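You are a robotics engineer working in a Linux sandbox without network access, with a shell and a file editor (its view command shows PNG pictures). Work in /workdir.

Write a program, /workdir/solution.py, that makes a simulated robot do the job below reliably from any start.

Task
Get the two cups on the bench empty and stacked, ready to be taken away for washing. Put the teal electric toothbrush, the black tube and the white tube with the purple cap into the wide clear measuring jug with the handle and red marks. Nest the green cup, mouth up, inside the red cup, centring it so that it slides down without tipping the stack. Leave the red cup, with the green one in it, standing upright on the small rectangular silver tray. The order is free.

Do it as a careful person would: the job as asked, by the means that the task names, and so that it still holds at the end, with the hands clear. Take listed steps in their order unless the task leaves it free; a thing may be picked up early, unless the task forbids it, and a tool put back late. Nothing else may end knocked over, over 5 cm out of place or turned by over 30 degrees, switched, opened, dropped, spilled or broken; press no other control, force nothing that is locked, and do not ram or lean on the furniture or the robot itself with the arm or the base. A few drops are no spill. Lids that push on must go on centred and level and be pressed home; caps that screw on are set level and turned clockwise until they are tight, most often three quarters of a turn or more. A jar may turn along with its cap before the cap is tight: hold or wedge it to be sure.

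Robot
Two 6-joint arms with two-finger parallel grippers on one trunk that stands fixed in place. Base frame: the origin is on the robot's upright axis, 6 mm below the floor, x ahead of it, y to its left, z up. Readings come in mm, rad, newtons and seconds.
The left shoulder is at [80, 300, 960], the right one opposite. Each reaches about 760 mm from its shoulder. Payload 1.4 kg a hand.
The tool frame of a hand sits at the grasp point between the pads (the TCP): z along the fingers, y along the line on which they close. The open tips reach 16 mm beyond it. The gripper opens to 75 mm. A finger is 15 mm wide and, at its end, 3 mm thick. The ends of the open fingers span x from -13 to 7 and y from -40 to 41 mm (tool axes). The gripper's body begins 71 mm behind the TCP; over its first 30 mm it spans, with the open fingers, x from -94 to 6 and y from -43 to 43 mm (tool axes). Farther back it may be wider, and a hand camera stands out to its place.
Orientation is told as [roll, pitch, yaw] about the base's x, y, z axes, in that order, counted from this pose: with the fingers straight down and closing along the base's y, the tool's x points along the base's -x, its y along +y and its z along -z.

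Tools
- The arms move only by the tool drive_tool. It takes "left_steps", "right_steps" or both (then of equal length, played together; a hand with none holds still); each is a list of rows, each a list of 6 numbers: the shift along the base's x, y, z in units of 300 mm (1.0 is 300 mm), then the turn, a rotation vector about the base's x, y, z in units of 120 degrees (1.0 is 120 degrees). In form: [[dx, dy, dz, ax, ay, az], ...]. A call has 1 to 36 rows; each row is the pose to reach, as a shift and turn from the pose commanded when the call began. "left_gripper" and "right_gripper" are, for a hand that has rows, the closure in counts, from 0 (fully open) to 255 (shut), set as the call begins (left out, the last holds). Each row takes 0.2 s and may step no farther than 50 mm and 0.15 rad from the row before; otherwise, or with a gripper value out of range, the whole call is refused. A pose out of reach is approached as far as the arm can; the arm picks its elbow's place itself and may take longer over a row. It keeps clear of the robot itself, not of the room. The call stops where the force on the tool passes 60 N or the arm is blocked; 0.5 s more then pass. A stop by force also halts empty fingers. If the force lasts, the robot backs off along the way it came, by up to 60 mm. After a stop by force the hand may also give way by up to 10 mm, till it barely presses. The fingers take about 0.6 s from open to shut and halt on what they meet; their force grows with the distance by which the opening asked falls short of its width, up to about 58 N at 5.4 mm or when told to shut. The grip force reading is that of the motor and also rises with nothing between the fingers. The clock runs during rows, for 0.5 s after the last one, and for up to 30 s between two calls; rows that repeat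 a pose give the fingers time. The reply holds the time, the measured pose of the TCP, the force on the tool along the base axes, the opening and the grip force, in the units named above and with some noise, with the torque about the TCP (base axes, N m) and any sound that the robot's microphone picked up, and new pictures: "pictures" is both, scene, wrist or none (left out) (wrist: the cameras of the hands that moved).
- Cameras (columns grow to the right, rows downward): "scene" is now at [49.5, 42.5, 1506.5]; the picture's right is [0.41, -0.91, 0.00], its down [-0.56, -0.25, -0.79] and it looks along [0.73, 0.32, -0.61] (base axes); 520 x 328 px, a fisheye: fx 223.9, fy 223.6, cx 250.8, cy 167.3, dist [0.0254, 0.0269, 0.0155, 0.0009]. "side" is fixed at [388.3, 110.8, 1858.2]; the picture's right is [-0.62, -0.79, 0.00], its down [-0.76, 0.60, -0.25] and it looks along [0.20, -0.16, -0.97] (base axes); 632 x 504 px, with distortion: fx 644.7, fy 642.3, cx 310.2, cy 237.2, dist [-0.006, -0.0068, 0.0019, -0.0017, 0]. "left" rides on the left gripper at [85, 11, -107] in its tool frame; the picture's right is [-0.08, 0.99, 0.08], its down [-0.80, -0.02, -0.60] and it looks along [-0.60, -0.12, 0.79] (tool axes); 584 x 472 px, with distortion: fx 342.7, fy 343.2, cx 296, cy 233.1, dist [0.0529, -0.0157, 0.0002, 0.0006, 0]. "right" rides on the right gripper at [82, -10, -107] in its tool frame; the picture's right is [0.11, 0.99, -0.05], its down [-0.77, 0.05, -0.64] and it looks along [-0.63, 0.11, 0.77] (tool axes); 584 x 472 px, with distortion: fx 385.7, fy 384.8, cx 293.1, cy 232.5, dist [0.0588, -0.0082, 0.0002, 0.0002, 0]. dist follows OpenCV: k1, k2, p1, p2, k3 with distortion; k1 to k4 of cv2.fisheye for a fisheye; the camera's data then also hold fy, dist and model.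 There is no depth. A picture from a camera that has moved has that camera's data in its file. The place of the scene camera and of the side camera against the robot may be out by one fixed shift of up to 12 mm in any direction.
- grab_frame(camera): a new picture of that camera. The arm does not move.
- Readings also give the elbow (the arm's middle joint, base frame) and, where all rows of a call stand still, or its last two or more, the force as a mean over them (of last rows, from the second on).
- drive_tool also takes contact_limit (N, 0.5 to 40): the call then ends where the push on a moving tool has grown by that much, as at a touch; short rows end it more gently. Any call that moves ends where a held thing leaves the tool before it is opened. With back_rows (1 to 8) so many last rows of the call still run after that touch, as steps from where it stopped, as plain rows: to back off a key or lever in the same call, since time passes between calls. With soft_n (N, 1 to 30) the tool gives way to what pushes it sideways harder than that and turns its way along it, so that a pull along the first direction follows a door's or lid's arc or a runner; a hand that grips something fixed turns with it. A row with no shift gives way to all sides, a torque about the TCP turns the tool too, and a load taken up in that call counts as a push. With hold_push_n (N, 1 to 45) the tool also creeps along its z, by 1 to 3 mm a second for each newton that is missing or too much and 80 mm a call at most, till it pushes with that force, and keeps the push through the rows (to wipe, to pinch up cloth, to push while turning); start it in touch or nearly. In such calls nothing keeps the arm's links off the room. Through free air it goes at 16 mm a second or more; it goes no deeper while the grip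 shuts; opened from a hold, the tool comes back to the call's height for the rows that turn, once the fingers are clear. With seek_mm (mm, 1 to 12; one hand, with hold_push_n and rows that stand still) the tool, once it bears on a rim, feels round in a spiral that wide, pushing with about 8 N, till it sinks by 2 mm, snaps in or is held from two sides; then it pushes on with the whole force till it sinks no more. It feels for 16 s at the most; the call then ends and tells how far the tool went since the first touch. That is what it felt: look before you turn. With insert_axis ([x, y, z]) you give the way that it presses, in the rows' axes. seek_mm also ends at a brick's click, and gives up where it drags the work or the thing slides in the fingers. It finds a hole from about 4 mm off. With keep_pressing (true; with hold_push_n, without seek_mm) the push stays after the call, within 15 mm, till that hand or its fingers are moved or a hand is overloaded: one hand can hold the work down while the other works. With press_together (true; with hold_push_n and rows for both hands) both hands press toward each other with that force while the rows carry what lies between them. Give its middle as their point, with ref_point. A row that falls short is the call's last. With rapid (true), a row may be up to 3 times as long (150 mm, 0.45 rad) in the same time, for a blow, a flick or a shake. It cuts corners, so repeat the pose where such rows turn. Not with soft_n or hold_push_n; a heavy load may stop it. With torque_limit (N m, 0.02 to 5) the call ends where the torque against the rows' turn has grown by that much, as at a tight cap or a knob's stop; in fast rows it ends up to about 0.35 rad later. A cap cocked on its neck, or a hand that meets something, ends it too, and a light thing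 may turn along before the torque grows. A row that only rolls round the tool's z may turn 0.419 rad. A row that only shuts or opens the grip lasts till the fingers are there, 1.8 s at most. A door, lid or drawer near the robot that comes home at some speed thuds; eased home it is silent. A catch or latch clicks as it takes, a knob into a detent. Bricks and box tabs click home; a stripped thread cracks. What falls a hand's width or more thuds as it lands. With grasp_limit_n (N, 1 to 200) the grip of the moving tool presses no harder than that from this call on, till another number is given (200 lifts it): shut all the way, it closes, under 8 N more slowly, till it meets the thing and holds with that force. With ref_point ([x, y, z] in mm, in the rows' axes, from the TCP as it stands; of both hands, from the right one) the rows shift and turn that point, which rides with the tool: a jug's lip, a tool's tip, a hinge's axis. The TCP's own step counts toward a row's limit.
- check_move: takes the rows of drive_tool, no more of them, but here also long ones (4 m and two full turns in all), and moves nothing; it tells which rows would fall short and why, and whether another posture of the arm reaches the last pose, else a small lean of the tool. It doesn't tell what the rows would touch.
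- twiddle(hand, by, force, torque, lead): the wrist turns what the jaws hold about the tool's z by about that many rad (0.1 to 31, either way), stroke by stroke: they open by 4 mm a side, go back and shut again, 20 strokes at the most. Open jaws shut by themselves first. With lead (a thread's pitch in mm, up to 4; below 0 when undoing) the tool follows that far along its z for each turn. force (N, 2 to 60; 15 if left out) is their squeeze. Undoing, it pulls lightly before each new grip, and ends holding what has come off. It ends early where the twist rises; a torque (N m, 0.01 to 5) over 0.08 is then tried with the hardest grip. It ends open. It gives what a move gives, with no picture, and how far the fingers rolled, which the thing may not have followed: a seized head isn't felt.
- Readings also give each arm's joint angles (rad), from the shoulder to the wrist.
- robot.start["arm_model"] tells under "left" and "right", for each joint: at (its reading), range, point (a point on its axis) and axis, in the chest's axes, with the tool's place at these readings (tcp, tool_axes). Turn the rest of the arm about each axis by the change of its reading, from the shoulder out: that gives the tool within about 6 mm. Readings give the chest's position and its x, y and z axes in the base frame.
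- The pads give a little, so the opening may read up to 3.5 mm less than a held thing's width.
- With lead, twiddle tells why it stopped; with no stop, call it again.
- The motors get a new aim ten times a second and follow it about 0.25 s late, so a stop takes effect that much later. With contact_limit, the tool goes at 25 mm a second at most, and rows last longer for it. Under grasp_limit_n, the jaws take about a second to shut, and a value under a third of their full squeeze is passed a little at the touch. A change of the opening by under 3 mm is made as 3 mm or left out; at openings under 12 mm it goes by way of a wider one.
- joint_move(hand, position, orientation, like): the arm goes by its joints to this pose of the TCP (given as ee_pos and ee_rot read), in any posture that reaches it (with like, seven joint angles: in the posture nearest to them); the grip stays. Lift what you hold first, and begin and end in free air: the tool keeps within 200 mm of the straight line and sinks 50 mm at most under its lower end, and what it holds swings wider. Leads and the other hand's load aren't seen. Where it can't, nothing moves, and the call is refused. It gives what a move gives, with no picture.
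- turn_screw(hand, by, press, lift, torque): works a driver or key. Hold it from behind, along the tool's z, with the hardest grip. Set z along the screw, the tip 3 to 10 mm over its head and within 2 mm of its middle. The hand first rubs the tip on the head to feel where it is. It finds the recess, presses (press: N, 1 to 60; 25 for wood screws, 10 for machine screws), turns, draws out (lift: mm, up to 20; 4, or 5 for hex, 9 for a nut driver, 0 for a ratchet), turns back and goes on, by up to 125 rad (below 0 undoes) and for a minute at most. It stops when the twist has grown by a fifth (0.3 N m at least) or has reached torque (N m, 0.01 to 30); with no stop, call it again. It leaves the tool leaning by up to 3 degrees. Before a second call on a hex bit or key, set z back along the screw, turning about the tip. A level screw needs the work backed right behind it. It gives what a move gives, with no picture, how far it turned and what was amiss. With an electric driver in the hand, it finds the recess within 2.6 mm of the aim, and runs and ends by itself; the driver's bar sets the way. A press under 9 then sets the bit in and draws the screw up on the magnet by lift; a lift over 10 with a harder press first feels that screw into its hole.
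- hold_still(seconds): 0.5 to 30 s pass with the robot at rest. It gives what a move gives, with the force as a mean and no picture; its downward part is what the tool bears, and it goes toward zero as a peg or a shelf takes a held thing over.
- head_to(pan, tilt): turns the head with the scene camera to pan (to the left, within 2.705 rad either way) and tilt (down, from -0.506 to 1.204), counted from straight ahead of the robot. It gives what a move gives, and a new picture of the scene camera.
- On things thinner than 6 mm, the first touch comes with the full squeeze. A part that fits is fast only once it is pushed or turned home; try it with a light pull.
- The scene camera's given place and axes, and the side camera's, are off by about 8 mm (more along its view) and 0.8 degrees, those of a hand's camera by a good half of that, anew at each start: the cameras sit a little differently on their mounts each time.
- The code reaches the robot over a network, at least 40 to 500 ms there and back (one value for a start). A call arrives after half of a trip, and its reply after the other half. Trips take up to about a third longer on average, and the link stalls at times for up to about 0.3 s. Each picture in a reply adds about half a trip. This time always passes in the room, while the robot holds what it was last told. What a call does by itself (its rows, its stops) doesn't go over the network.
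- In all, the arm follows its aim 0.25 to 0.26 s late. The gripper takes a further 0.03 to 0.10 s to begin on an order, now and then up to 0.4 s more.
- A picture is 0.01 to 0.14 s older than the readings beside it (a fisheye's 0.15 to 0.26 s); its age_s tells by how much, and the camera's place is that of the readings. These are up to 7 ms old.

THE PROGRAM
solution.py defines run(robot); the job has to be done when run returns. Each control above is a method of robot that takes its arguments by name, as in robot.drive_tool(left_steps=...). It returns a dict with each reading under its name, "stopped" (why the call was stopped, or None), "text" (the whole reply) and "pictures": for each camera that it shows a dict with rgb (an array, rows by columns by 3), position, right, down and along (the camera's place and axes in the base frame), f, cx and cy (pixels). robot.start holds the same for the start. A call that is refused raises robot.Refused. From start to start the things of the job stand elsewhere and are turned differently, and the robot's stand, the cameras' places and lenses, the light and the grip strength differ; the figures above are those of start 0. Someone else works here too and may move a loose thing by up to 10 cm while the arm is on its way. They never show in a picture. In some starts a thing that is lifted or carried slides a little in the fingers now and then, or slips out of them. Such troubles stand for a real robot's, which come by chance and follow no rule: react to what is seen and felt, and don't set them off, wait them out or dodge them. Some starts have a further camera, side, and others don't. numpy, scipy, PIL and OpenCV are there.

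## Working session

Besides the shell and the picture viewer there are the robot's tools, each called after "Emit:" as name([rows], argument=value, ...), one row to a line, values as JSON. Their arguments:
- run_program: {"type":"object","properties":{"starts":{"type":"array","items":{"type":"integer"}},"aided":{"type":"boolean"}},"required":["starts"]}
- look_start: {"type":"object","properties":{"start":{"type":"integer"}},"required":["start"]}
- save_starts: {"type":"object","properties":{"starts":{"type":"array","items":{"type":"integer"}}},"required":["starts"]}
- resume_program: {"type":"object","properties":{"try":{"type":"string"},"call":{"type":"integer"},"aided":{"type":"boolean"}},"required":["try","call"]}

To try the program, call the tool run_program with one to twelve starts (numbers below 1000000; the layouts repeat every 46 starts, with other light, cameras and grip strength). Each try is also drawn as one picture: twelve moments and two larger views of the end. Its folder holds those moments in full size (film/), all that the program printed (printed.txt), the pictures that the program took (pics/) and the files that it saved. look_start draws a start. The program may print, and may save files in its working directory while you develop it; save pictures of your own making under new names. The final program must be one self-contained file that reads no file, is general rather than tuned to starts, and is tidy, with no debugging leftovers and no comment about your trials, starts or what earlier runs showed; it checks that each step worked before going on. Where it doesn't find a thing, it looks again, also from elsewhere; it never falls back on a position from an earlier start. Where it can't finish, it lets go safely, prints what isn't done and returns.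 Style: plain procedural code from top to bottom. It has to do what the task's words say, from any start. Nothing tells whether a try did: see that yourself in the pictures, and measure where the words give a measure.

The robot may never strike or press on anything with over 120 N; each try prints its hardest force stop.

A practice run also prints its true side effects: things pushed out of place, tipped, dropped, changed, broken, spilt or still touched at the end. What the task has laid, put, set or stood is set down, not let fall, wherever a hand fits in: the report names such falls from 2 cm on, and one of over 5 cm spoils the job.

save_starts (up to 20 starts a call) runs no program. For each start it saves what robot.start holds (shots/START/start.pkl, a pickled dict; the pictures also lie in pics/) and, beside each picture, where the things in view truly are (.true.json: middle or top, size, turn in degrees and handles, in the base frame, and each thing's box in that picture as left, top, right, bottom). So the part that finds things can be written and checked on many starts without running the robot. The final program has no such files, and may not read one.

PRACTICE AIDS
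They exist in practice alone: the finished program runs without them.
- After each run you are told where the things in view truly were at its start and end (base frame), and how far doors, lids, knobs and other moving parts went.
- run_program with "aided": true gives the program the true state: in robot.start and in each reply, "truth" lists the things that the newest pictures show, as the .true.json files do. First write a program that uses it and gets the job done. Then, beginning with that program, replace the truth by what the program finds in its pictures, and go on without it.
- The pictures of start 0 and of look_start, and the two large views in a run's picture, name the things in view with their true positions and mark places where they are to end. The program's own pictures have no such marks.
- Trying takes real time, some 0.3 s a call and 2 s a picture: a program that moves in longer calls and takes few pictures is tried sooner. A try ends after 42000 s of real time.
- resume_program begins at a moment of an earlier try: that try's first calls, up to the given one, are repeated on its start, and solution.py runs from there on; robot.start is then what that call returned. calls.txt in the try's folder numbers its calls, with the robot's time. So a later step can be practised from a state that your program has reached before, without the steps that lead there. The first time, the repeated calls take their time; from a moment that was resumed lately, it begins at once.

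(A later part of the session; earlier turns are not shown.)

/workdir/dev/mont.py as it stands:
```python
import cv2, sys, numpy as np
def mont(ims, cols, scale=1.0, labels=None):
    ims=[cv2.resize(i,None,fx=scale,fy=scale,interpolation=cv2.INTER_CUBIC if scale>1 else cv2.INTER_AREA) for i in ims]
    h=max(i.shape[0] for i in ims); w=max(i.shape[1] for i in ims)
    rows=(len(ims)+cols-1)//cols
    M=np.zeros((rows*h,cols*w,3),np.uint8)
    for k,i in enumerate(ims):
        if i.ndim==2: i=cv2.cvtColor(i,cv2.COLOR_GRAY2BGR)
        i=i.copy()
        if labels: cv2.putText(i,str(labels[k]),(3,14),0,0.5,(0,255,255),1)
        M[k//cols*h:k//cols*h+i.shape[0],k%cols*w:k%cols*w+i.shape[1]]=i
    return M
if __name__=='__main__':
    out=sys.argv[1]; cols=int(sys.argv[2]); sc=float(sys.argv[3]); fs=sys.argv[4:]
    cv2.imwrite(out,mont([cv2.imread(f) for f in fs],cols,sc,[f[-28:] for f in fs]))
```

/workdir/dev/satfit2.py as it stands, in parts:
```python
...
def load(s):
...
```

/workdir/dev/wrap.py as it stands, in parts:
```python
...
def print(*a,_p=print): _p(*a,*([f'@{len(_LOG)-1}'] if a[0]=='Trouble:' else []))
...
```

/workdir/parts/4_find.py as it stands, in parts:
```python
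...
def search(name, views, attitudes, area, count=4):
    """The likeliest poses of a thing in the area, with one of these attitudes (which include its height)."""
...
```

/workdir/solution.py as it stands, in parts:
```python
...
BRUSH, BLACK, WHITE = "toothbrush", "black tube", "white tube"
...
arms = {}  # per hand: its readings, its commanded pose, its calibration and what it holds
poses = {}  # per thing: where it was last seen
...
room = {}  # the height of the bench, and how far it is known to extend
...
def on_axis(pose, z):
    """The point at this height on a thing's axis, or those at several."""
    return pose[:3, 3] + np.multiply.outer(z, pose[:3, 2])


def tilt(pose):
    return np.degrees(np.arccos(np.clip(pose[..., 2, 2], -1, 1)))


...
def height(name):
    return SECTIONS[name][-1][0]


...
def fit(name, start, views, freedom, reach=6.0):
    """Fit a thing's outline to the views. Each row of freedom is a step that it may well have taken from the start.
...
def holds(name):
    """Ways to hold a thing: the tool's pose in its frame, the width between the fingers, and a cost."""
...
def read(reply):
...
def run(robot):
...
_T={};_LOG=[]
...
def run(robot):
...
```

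```bash
cd /workdir; cat dev/wrap.py | head -70; cat dev/replay.py; sed -n 1,72p parts/4_find.py
```

```text
# ================================================================ development wrapper
import pickle, time, traceback
np.set_printoptions(precision=1, suppress=True, linewidth=200)
_TN={'electric toothbrush':BRUSH,'face wash tube':BLACK,'hair gel tube':WHITE,'rinse mug':GREEN,'red cup':RED,'measuring jug':JUG,'jewellery tray':TRAY}
_T={};_LOG=[]
def _keep(name,kw,r):
    _LOG.append((name,kw,{**r,'pictures':{c:{**p,'rgb':cv2.imencode('.png',np.asarray(p['rgb']))[1]} for c,p in (r.get('pictures') or {}).items()}}))
    for t in r.get('truth') or []:
        if t['name'] in _TN: _T[_TN[t['name']]]=t
_DROP={};_ONLY=None
#CONFIG
_drop={}
def _inject(rb,kw):
    h='left' if 'left_steps' in kw else 'right';n=arms[h]['held']
    if n not in _drop or h+'_gripper' in kw: return None
    rows=np.array(kw[h+'_steps']);d=np.cumsum(norm(np.diff(np.r_[[[0]*6],rows][:,:3],axis=0)))*300
    if d[-1]<_drop[n]: _drop[n]-=d[-1];return None
    k=int(np.argmax(d>=_drop.pop(n)));r=rb.drive_tool(**{h+'_steps':rows[:k+1].tolist()})
    f=lambda r:[(t['centre'],t['tilt'],round(t['foot_top_z'][0]-room['bench'])) for t in r.get('truth') or [] if _TN.get(t['name'])==n]
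    a=f(r);r=rb.drive_tool(**{h+'_steps':[[0]*6]*10,h+'_gripper':round(255*(1-min(arms[h]['gap']+14,75)/75))})
    print('DROP',n,a,'->',f(r),f'@{len(_LOG)}')
    R=Rotation.from_rotvec(np.radians(rows[:,3:]*120));rest=np.c_[rows[:,:3]-rows[k,:3],np.degrees((R*R[k].inv()).as_rotvec())/120][k:]
    return {**rb.drive_tool(**{h+'_steps':rest.tolist()}),h+'_finger_gap':0}
class _Robot:
    def __init__(s,r): s.r=r;s.start=r.start;s.Refused=r.Refused;_keep('start',{},r.start)
    def __getattr__(s,n):
        def call(**kw):
            r=(_inject(s.r,kw) if n=='drive_tool' and '_REPLAY' not in globals() else None) or getattr(s.r,n)(**kw);_keep(n,kw,r)
            if r.get('stopped') or 'reach' in r['text']: print(len(_LOG)-1,'STOP',r.get('stopped'),[l for l in r['text'].split('\n') if 'reach' in l or 'force' in l])
            return r
        return call
def _err(n,p):
    c=(p@[0,0,height(n)/2,1])[:3];s=f'{n[:5]} {c} tilt {tilt(p):.1f}'
    if n in _T:
        t=_T[n];d=c-t['centre']
        if n==JUG: d[:2]+=14*np.array([np.cos(np.radians(t['yaw'])),np.sin(np.radians(t['yaw']))])
        s+=f" err {d-room.get('_g',0)} ttilt {t['tilt']}"
        if n in TUBES: s+=f" dyaw {(np.degrees(np.arctan2(p[1,0],p[0,0]))-t['yaw']+90)%180-90:.0f}"
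    return s
def _desc(T):
    z=T[:3,2];return f"{T[:3,3]} h{np.degrees(np.arctan2(z[1],z[0])):.0f} p{np.degrees(np.arccos(-z[2])):.0f}"
_depth=[0]
def _trace(fn,after):
    f=globals()[fn]
    def g(*a,**k):
        _depth[0]+=fn in('best_fit','fit_resting')
        try: r=f(*a,**k)
        finally: _depth[0]-=fn in('best_fit','fit_resting')
        s=after(r,*a)
        if s: print(f'{len(_LOG)-1} [{time.process_time():.0f}] {fn}',s)
        return r
    globals()[fn]=g
def _gauge(r,*a):
    if RED in _T and RED in poses and GREEN in poses: room['_g']=np.mean([on_axis(poses[n],height(n)/2)-_T[n]['centre'] for n in CUPS],0)
    return f"bench {room['bench']:.1f} gauge {room.get('_g')}"
_trace('calibrate',lambda r,v:str(r))
_trace('survey',_gauge)
for _f in('best_fit','fit_resting'): _trace(_f,lambda r,n,s,v,*a:not _depth[0] and r[0] is not None and f'{_err(n,r[0])} score {r[1]:.2f} moved {distance(r[0],s[0]):.1f} views {len(v)}')
_trace('plan_move',lambda r,n:f"======== {n} {r['hand']} cost {r['cost']:.1f} width {r['width']:.0f} {_desc(poses[n]@r['hold'])} stop {r['stop'] and r['stop'][0][0][:2,3]}")
_trace('set_fingers',lambda r,rb,h,g,*a:g<74 and f"{h} {g:.0f} -> {arms[h]['gap']} F {_LOG[-1][2][h+'_grip_force']}")
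def _miss(r,rb,h,*a):
    e=step_between(forward(h,arms[h]['goal']),forward(h,arms[h]['joints']))
    return norm(e[3:])>(6 if r is None else 2) and f"{h} miss {e[3:]} {np.degrees(e[:3])} lead {np.degrees(arms[h]['lead']-LEAD).mean(0)} F {_LOG[-1][2].get(h+'_ft_force')}"
for _f in('settle','glide','travel'): _trace(_f,_miss)
_trace('check_hold',lambda r,h,v,m:f"{r} gap {arms[h]['gap']} hold {_desc(arms[h]['hold'])}")
_trace('came_along',lambda r,h,n,v:f"{r} {fit(n,tool_now(h)@np.linalg.inv(arms[h]['hold']),v,held_freedom(poses[n],tool_now(h)))[1]:.2f}")
_trace('green_rise',lambda r,v:r is not None and f'{r}')
def print(*a,_p=print): _p(*a,*([f'@{len(_LOG)-1}'] if a[0]=='Trouble:' else []))
"""replay.py RUN [lo hi]: replays the run's own solution.py on its log; stores every fit in RUN/fits.pkl and draws those at calls lo..hi"""
import sys,pickle,os,glob
sys.path.insert(0,'/workdir/dev')
from mont import mont
path=glob.glob(f'/workdir/runs/{sys.argv[1]}')[0];_REPLAY=1
exec(compile(open(path+'/solution.py').read(),'solution.py','exec'))
LOG=pickle.load(open(path+'/log.pkl','rb'))
def _dec(r): return {**r,'pictures':{c:{**p,'rgb':cv2.imdecode(p['rgb'],-1)} for c,p in r['pictures'].items()}}
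class Fake:
    Refused=KeyError
    def __init__(s): s.i=0;s.start=_dec(LOG[0][2])
    def __getattr__(s,n):
        def call(**kw):
            s.i+=1;assert LOG[s.i][0]==n,(s.i,n);return _dec(LOG[s.i][2])
        return call
FITS=[];_mv=make_view
def make_view(h,p): v=_mv(h,p);v['call']=len(_LOG)-1;return v
def _rec(r,n,s,v,*a):
    if not _depth[0] and r[0] is not None: FITS.append(dict(call=len(_LOG)-1,name=n,start=s if np.ndim(s)==2 else s[0],views=[{k:x for k,x in w.items() if k not in('rgb','colours','edges','depth')} for w in v],pose=r[0],score=r[1],poses={k:p.copy() for k,p in poses.items()},truth=dict(_T),g=room.get('_g'),room=dict(room),arms={h:dict(a) for h,a in arms.items()}))
_trace('fit_resting',_rec);_trace('best_fit',_rec)
import io,contextlib
with contextlib.redirect_stdout(io.StringIO()) as out: run(Fake())
pickle.dump(FITS,open(path+'/fits.pkl','wb'));print(path,len(_LOG),len(LOG),len(FITS))
# ---------------------------------------------------------------- finding things

def measure_outline(name, pose, view, depth_map, reach, swell=0.0):
    """Seek the true edge across each visible outline point, about reach mm either way.

    Gives the points, their normals, the mm to the edge, its weight, and the visible and the matching length.
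    """
    points, normals, tangents, colours = outline(name, pose, view["pose"][:3, 3])
    points = points + swell * normals
    (pixels, outward, along), depths = project(view, np.array([points, points + normals, points + tangents]))
    seen = in_sight(depth_map, pixels, depths[0])
    if seen.sum() < 6:
        return None
    outward, along, pixels, colours = (outward - pixels)[seen], (along - pixels)[seen], pixels[seen], colours[seen]
    pixel = 1 / np.median(norm(outward))
    reach = max(reach, 1.3 * pixel)
    offsets = np.linspace(-2.5, 2.5, 2 * int(3.5 * reach / pixel) + 1) * reach
    line = pixels[:, None] + offsets[:, None] * outward[:, None]
    strength = np.maximum(-(sample(view["edges"], line) * doubled(along)[:, None]).sum(-1), 0)
    if colours[0] >= 0:
        beside = 2.5 * unit(outward)[:, None]
        within, beyond = (sample(view["colours"], line + side * beside)[np.arange(len(line)), :, colours] / 255
                          for side in (-1, 1))
        strength *= np.sqrt((0.1 + 0.9 * within) * (1 - 0.7 * beyond))
    belief = strength ** 3 * np.exp(-0.5 * (offsets / reach) ** 2) + 1e-6
    offset = belief @ offsets / belief.sum(1)
    variance = belief @ offsets ** 2 / belief.sum(1) - offset ** 2
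    length = norm(along) * pixel
    weight = np.minimum(length / 6, 1) * ramp(belief.max(1), 0, 0.3) / (variance + pixel ** 2)
    on_edge = strength[:, np.abs(offsets) <= pixel].max(1)
    return points[seen], normals[seen], offset, weight, length.sum(), length @ on_edge


def fit(name, start, views, freedom, reach=6.0):
    """Fit a thing's outline to the views. Each row of freedom is a step that it may well have taken from the start.

    Each view may be off by a small shift of its own, and its blur may swell the thing. Gives the pose and a score.
    """
    views = [view for view in views if measure_outline(name, start, view, view["depth"], 0)]
    depth_maps = [cover(view, name) for view in views]
    count = len(freedom)
    state = np.zeros(count + 4 * len(views))
    for stage in (1, 0.8, 0.6, 0.45, 0.3, 0.2, 0.1, 0):
        pose = nudged(start, state[:count] @ freedom)
        matrix, vector, visible, matching = np.eye(len(state)), -state, 0, 0
        for k, (view, depth_map) in enumerate(zip(views, depth_maps)):
            own, away = slice(count + 4 * k, count + 4 * k + 4), distance(view["pose"], start)
            slack = np.array([0.3 + away / 400] * 3 + [0.15 + away / 500])
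            *own_shift, swell = slack * state[own]
            found = measure_outline(name, shift(own_shift) @ pose, view, depth_map, stage * reach, swell)
            if found:
                points, normals, offset, weight, length, matched = found
                slopes = np.zeros((len(points), len(state)))
                slopes[:, :count] = np.c_[np.cross(points - pose[:3, 3], normals), normals] @ freedom.T
                slopes[:, own] = slack * np.c_[normals, np.ones(len(points))]
                matrix += slopes.T * weight @ slopes
                vector += slopes.T * weight @ offset
                visible, matching = visible + length, matching + matched
        state += np.linalg.solve(matrix, vector)
    return nudged(start, state[:count] @ freedom), matching / (visible + 40)


def resting_freedom(name, slide, lean=0.0, rise=1.5):
    """The freedom of a thing that is not held, from mm and degrees."""
    return np.diag([*np.radians([lean, lean, 2 * slide * (name in (*TUBES, TRAY))]), slide, slide, rise])


def held_freedom(pose, tool):
    """The freedom of a thing between the fingers: above all, it may swing about their pads and slide down."""
    turns = np.r_[np.radians([[2], [8], [2]]) * tool[:3, :3].T, [0.08 * pose[:3, 2]]]
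    return np.r_[np.c_[turns, np.cross(turns, pose[:3, 3] - tool[:3, 3])], np.diag([0, 0, 0, 2, 2, 5])[3:]]
```

```bash
cd /workdir; cat > dev/holds.py <<'E'
import sys,pickle,glob,io,contextlib
path=glob.glob(f'/workdir/runs/{sys.argv[1]}')[0];_REPLAY=1
exec(compile(open(path+'/solution.py').read(),'solution.py','exec'))
LOG=pickle.load(open(path+'/log.pkl','rb'))
def _dec(r): return {**r,'pictures':{c:{**p,'rgb':cv2.imdecode(p['rgb'],-1)} for c,p in r['pictures'].items()}}
class Fake:
    Refused=KeyError
    def __init__(s): s.i=0;s.start=_dec(LOG[0][2])
    def __getattr__(s,n):
        def call(**kw):
            s.i+=1;assert LOG[s.i][0]==n,(s.i,n);return _dec(LOG[s.i][2])
        return call
_o=check_hold;_bf=best_fit;_last=[0]
def best_fit(*a): r=_bf(*a);_last[0]=r;return r
def check_hold(h,v,m):
    n=arms[h]['held'];old=poses[n].copy();s0=fit(n,old,v,np.zeros((1,6)))[1];r=_o(h,v,m);p,s=_last[0]
    if n==BRUSH and len(sys.argv)>2: raise SystemExit
    t=_T[n];e=lambda p:(on_axis(p,height(n)/2)-t['centre']-room['_g'])
    sys.stderr.write(f"{sys.argv[1]} {len(_LOG)-1} {n[:5]} m{m} {int(r)} s {s0:.2f}>{s:.2f} d {p[:3,3]-old[:3,3]} tilt {tilt(old):.1f}>{tilt(p):.1f} t{t['tilt']} e {e(old)}>{e(p)}\n");return r
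with contextlib.redirect_stdout(io.StringIO()): run(Fake())
E
export OMP_NUM_THREADS=1 OPENBLAS_NUM_THREADS=1; for s in 107 93 75 110; do echo 051_start$s; done | xargs -P2 -I{} sh -c "python3 dev/holds.py {} w 2>/tmp/h_{}.txt"; cat /tmp/h_051*.txt | cut -c10-
```

```text
107 104 white m0.05 0 s 0.40>0.40 d [ 0.3 -0.   0.4] tilt 0.8>1.0 t1 e [ 1.7 -0.   3.6]>[ 1.7 -0.6  4. ]
107 115 white m-0.02 1 s 0.53>0.58 d [-0.2  0.3 -1.3] tilt 0.8>1.5 t2 e [ 1.6 -1.6  4.6]>[ 0.8 -1.7  3.3]
107 121 white m0.1 0 s 0.55>0.55 d [ 0.2 -0.4  0.1] tilt 0.2>0.5 t1 e [-0.1 -2.2  3.7]>[-0.1 -2.2  3.8]
107 124 white m0.1 0 s 0.53>0.54 d [ 0.3 -0.4 -0.1] tilt 0.3>0.7 t1 e [ 0.6 -1.9  3.1]>[ 0.7 -1.8  2.9]
107 128 white m0.1 0 s 0.50>0.50 d [ 0.3 -0.1  0. ] tilt 0.3>0.6 t1 e [-0.  -2.3  3.7]>[ 0.1 -2.1  3.7]
107 154 white m0.05 0 s 0.40>0.42 d [ 0.3  0.  -0.1] tilt 0.1>0.6 t1 e [ 1.3 -2.4  1.8]>[ 1.2 -1.8  1.7]
107 164 white m-0.02 1 s 0.43>0.46 d [-5.2 -0.6 -0.4] tilt 17.1>15.4 t16 e [ 4.8 -2.3  3. ]>[ 1.4 -2.2  3.2]
107 168 white m0.1 0 s 0.38>0.42 d [-8.6  0.  -1.6] tilt 17.1>13.4 t14 e [ 5.3 -1.8  3.7]>[ 0.7 -1.7  3.2]
107 173 white m0.1 0 s 0.32>0.37 d [-9.6 -0.6 -0.7] tilt 10.5>5.8 t7 e [ 5.4 -1.8  3.6]>[ 1.  -1.8  3.7]
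107 179 white m0.1 0 s 0.23>0.26 d [-13.3  -2.7   0.5] tilt 0.1>7.1 t3 e [ 5.4 -1.8  3. ]>[-0.4 -3.   3. ]
110 74 white m0.05 0 s 0.53>0.52 d [ 0.  -0.2  4.4] tilt 0.3>0.8 t0 e [1.2 0.2 0.9]>[ 1.4 -0.6  5.3]
110 83 white m-0.02 1 s 0.54>0.55 d [-1.6 -1.1  0.1] tilt 17.4>17.2 t17 e [ 3.3  1.4 -0.3]>[ 2.  -0.1 -0.2]
110 88 white m0.1 0 s 0.51>0.52 d [-0.7 -0.8 -0.2] tilt 17.3>17.2 t17 e [ 1.8  1.  -0.6]>[ 1.1  0.3 -0.7]
110 92 white m0.1 0 s 0.45>0.46 d [ 0.1 -0.1 -0. ] tilt 10.4>11.0 t10 e [ 1.8  0.2 -0. ]>[ 1.2 -0.1 -0.2]
110 96 white m0.1 0 s 0.40>0.40 d [-1.4 -0.6 -0.8] tilt 0.1>0.6 t0 e [ 1.6 -0.3  1.2]>[ 0.9 -0.7  0.4]
75 78 white m0.05 0 s 0.50>0.53 d [-0.1  0.9  0.1] tilt 0.2>1.4 t1 e [ 1.5 -0.9  2.6]>[2.9 0.7 2.7]
75 87 white m-0.02 1 s 0.47>0.45 d [0.8 1.2 1. ] tilt 18.2>17.7 t18 e [-0.4 -0.7  1.2]>[1.1 0.1 2.3]
75 92 white m0.1 0 s 0.37>0.39 d [ 0.4  0.5 -0.9] tilt 17.3>17.3 t17 e [ 2.4 -0.3  2. ]>[ 2.9 -0.1  1.1]
75 96 white m0.1 0 s 0.41>0.42 d [ 0.3  0.7 -0.8] tilt 10.2>9.9 t10 e [ 2.4 -0.9  2.1]>[ 3.2 -0.7  1.4]
75 101 white m0.1 0 s 0.41>0.42 d [ 0.  -0.6 -1.3] tilt 0.3>0.7 t0 e [2.2 1.  1.6]>[3.  1.1 0.4]
93 75 white m0.05 0 s 0.41>0.43 d [ 1.5 -1.  -1.4] tilt 0.4>0.5 t1 e [-1.9  3.1  1.7]>[0.2 2.  0.4]
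93 84 white m-0.02 1 s 0.40>0.40 d [ 1.5 -2.9 -2.3] tilt 1.8>3.2 t3 e [1.3 1.2 1.3]>[ 0.3 -0.2 -1.1]
93 93 white m0.1 0 s 0.36>0.38 d [ 2.9 -1.4 -1.8] tilt 0.2>2.0 t3 e [ 0.4 -0.4 -0.5]>[ 1.3 -1.2 -2.3]
93 96 white m0.1 0 s 0.36>0.37 d [ 3.1 -1.4 -1.8] tilt 0.3>2.1 t3 e [ 0.6 -0.3 -0.4]>[ 1.7 -1.  -2.2]
93 100 white m0.1 0 s 0.32>0.34 d [ 2.7 -1.  -1.4] tilt 0.1>1.6 t3 e [ 0.5 -1.4 -1.3]>[ 1.5 -2.5 -2.8]
93 130 white m0.05 0 s 0.50>0.54 d [2.  0.4 1.9] tilt 0.7>2.2 t2 e [-1.4  1.   0.3]>[2.1 2.1 2.2]
93 139 white m-0.02 1 s 0.50>0.52 d [ 0.5 -2.2  2.5] tilt 17.4>16.6 t17 e [0.7 3.2 0.8]>[2.  0.8 3.6]
93 147 white m0.1 0 s 0.49>0.49 d [0.8 0.9 0.1] tilt 17.2>16.9 t18 e [1.4 0.5 2.5]>[2.8 0.5 2.7]
93 150 white m0.1 0 s 0.46>0.46 d [0.3 0.5 1.3] tilt 10.7>10.2 t11 e [2.6 1.1 3.7]>[3.7 0.9 5.1]
93 154 white m0.1 0 s 0.36>0.36 d [ 2.   0.8 -0.5] tilt 0.2>0.4 t1 e [ 2.6 -0.1  3.3]>[4.4 0.6 2.8]
```

```bash
cd /workdir; cat > /tmp/m.py <<'E'
import glob,re
n=0
for f in sorted(glob.glob('runs/04[0-9]*/printed.txt')+glob.glob('runs/05*/printed.txt')):
    L=open(f).read().split('\n')
    for a,b in zip(L,L[1:]):
        if 'check_hold False' in b and 'best_fit' in a:
            n+=1;m=float(re.search(r'moved ([\d.]+)',a)[1])
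            if m>4.5: print(f[5:17],re.sub(r'\[\d+\] best_fit ','',a)[:130])
print(n)
E
python3 /tmp/m.py | sed 's/  */ /g'
```

```text
0
```

```bash
cd /workdir; ls runs/051_start107; tail -12 dev/wrap.py | cut -c1-250; cat dev/tr.py | head -8
```

```text
calls.txt
film
film.png
log.pkl
pics
printed.txt
solution.py
state215.pkl
state284.pkl
trace.txt
    _drop.update({n:rng.uniform(*a) for n,a in _DROP.items()})
    if _ONLY:
        global can_be_done
        can_be_done=lambda n,_c=can_be_done:n in _ONLY and _c(n)
    import io,contextlib
    with contextlib.redirect_stdout(io.StringIO()) as out:
        try: _run(_Robot(robot))
        except Exception: print('CRASH',traceback.format_exc()[-700:].replace('\n',' | '))
    if '_REPLAY' not in globals():
        pickle.dump(_LOG,open('log.pkl','wb'));open('trace.txt','w').write(out.getvalue())
        print('\n'.join(l[:700] for l in out.getvalue().split('\n') if l and not l[0].isdigit()))
    else: print(out.getvalue())
"""tr.py RUN lo hi [all]: compact trace"""
import sys,re
lo,hi=int(sys.argv[2]),int(sys.argv[3]);c=0;cur=''
for l in open(f'/workdir/runs/{sys.argv[1]}/trace.txt'):
    m=re.match(r'(\d+) \[',l)
    if m: c=int(m[1])
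    if '========' in l: cur=l.split('======== ')[1][:5]
    if not lo<=c<=hi: continue
```

```bash
cd /workdir; sed -i 's/printed.txt/trace.txt/g' /tmp/m.py; python3 /tmp/m.py | sed 's/  */ /g; s/\[[^]]*\] tilt/tilt/' > /tmp/m.txt; wc -l /tmp/m.txt; tail -60 /tmp/m.txt
```

```text
115 /tmp/m.txt
047_start101 382 green tilt 3.1 err [2.5 0.2 1.5] ttilt 1 score 0.42 moved 5.7 views 2
047_start101 392 green tilt 2.2 err [2.7 0.2 1.5] ttilt 1 score 0.43 moved 4.8 views 2
047_start107 209 tooth tilt 10.0 err [11.1 -5.1 6.7] ttilt 0 score 0.21 moved 28.3 views 2
047_start107 261 black tilt 7.1 err [-1. -1.9 2.6] ttilt 8 dyaw -0 score 0.46 moved 5.1 views 2
047_start107 461 green tilt 6.4 err [2.9 1.5 0.6] ttilt 1 score 0.38 moved 10.4 views 2
047_start109 163 white tilt 3.7 err [7.8 1.3 7.8] ttilt 0 dyaw -9 score 0.30 moved 10.5 views 2
047_start109 245 black tilt 1.7 err [4. 2.5 1.5] ttilt 0 dyaw -1 score 0.69 moved 7.3 views 2
047_start109 269 black tilt 1.9 err [-0.1 0.9 -0. ] ttilt 0 dyaw 2 score 0.61 moved 5.2 views 2
047_start109 423 green tilt 3.1 err [1.7 1.2 1.6] ttilt 2 score 0.59 moved 7.8 views 2
047_start112 142 white tilt 3.2 err [ 1.2 -0.7 -1.7] ttilt 1 dyaw 3 score 0.37 moved 6.6 views 2
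047_start112 251 tooth tilt 1.5 err [ 3.1 0.9 -0.9] ttilt 0 score 0.46 moved 4.9 views 2
047_start112 311 black tilt 1.7 err [-0.2 4.8 2.4] ttilt 2 dyaw -1 score 0.55 moved 4.6 views 2
047_start122 98 white tilt 0.7 err [0.4 2.3 8.7] ttilt 0 dyaw 0 score 0.34 moved 5.3 views 2
047_start122 218 red c tilt 1.6 err [-0.1 1.1 2.8] ttilt 3 score 0.50 moved 5.1 views 2
047_start122 449 green tilt 3.1 err [0.8 1.2 5.7] ttilt 2 score 0.38 moved 4.6 views 2
047_start122 491 green tilt 18.1 err [-26.7 9.4 9.3] ttilt 2 score 0.12 moved 30.6 views 2
047_start123 97 white tilt 1.7 err [ 5.2 -1.5 11.4] ttilt 0 dyaw 1 score 0.25 moved 11.1 views 2
047_start123 122 tooth tilt 1.3 err [ 2.4 1.9 -3. ] ttilt 0 score 0.44 moved 7.9 views 2
047_start123 170 black tilt 0.9 err [ 1.7 -1.2 1.6] ttilt 1 dyaw -1 score 0.57 moved 5.3 views 2
047_start93/ 190 white tilt 14.4 err [ 9.5 7.2 -1. ] ttilt 9 dyaw -21 score 0.34 moved 10.4 views 2
047_start93/ 194 white tilt 6.6 err [11. 7.3 7.4] ttilt 1 dyaw -16 score 0.32 moved 17.5 views 2
047_start93/ 255 tooth tilt 2.2 err [ 4. -4.4 1.2] ttilt 1 score 0.47 moved 6.7 views 2
047_start93/ 258 tooth tilt 8.7 err [11.1 -6.5 5.6] ttilt 1 score 0.28 moved 25.6 views 2
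047_start93/ 384 black tilt 1.2 err [-3.1 -1.8 -3.1] ttilt 1 dyaw -1 score 0.50 moved 4.8 views 2
047_start93/ 388 black tilt 1.1 err [-3.7 -3.1 -2.1] ttilt 0 dyaw -2 score 0.45 moved 6.2 views 2
047_start93/ 421 red c tilt 0.3 err [-1.8 1. 1.4] ttilt 1 score 0.58 moved 4.7 views 2
047_start94/ 122 white tilt 0.9 err [1.5 0.7 9.4] ttilt 0 dyaw -1 score 0.32 moved 6.2 views 2
047_start94/ 170 tooth tilt 3.2 err [ 0.4 0.8 -0.6] ttilt 4 score 0.26 moved 9.4 views 2
047_start94/ 200 black tilt 1.8 err [-0.4 1.5 -0.3] ttilt 1 dyaw 2 score 0.52 moved 4.7 views 2
047_start94/ 210 black tilt 8.5 err [ 4.6 -5.6 -6.3] ttilt 1 dyaw 11 score 0.43 moved 24.3 views 3
047_start94/ 216 black tilt 11.7 err [ 7.1 -8.9 -11. ] ttilt 2 dyaw 6 score 0.47 moved 33.5 views 2
047_start94/ 219 black tilt 11.8 err [ 6.8 -7.3 -13.1] ttilt 2 dyaw 6 score 0.42 moved 33.8 views 2
047_start94/ 222 black tilt 0.5 err [ 1.3 4.3 -5.8] ttilt 2 dyaw 6 score 0.28 moved 5.6 views 2
051_start107 168 white tilt 13.4 err [ 0.7 -1.7 3.2] ttilt 14 dyaw 6 score 0.42 moved 8.7 views 2
051_start107 173 white tilt 5.8 err [ 1. -1.8 3.7] ttilt 7 dyaw 3 score 0.37 moved 9.6 views 2
051_start107 179 white tilt 7.1 err [-0.4 -3. 3. ] ttilt 3 dyaw 5 score 0.26 moved 13.6 views 2
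051_start109 121 white tilt 0.5 err [0.8 2.8 7.3] ttilt 1 dyaw 4 score 0.46 moved 6.9 views 2
051_start109 269 black tilt 2.3 err [-2. 1.6 3.9] ttilt 0 dyaw 6 score 0.59 moved 6.5 views 2
051_start109 589 green tilt 3.4 err [3.2 0.3 4.3] ttilt 1 score 0.45 moved 4.8 views 2
051_start109 670 green tilt 6.3 err [-0.5 -0.6 2.7] ttilt 6 score 0.51 moved 15.9 views 3
051_start109 689 green tilt 2.9 err [4.3 1.2 4.3] ttilt 1 score 0.45 moved 5.2 views 2
051_start109 725 green tilt 2.0 err [1.1 0.8 3.1] ttilt 2 score 0.40 moved 9.2 views 2
051_start109 761 green tilt 0.5 err [-0.1 -0. 3.3] ttilt 2 score 0.42 moved 6.0 views 2
051_start109 790 green tilt 4.3 err [-1.9 0. 1.8] ttilt 4 score 0.49 moved 6.3 views 3
051_start109 796 green tilt 4.8 err [-4. -0.4 1.6] ttilt 5 score 0.47 moved 6.2 views 2
051_start110 138 tooth tilt 1.9 err [2.4 4.3 1.7] ttilt 2 score 0.48 moved 6.1 views 2
051_start110 141 tooth tilt 1.7 err [2.4 4.1 1.5] ttilt 2 score 0.47 moved 5.7 views 2
051_start110 169 black tilt 1.1 err [-0.4 -1.4 -7.2] ttilt 0 dyaw -8 score 0.56 moved 6.9 views 2
051_start110 270 green tilt 1.4 err [ 2. -1.4 1. ] ttilt 1 score 0.41 moved 5.1 views 2
051_start122 141 tooth tilt 3.8 err [-1.8 1.7 1.6] ttilt 0 score 0.24 moved 10.3 views 2
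051_start122 390 green tilt 5.0 err [ 1.5 -1.8 6.5] ttilt 4 score 0.44 moved 13.8 views 2
051_start127 92 white tilt 4.3 err [ 0.6 -3.5 -1.4] ttilt 0 dyaw 3 score 0.30 moved 5.5 views 2
051_start127 188 tooth tilt 2.5 err [ 2. -6.6 0. ] ttilt 0 score 0.44 moved 7.1 views 2
051_start127 233 black tilt 0.4 err [-3. -0.7 -1.1] ttilt 0 dyaw -0 score 0.62 moved 5.3 views 2
051_start74/ 96 white tilt 0.5 err [ 3.3 1.3 -5.5] ttilt 1 dyaw -2 score 0.42 moved 10.4 views 2
051_start74/ 140 tooth tilt 0.9 err [2.1 6.5 4.6] ttilt 1 score 0.46 moved 5.0 views 2
051_start74/ 143 tooth tilt 0.8 err [0.2 5.2 3.4] ttilt 1 score 0.44 moved 4.9 views 2
051_start74/ 227 black tilt 6.9 err [ 6.1 -10.3 5.9] ttilt 1 dyaw 0 score 0.32 moved 20.7 views 2
051_start75/ 292 green tilt 2.3 err [ 0.2 -0.8 4. ] ttilt 0 score 0.48 moved 5.3 views 2
562
```

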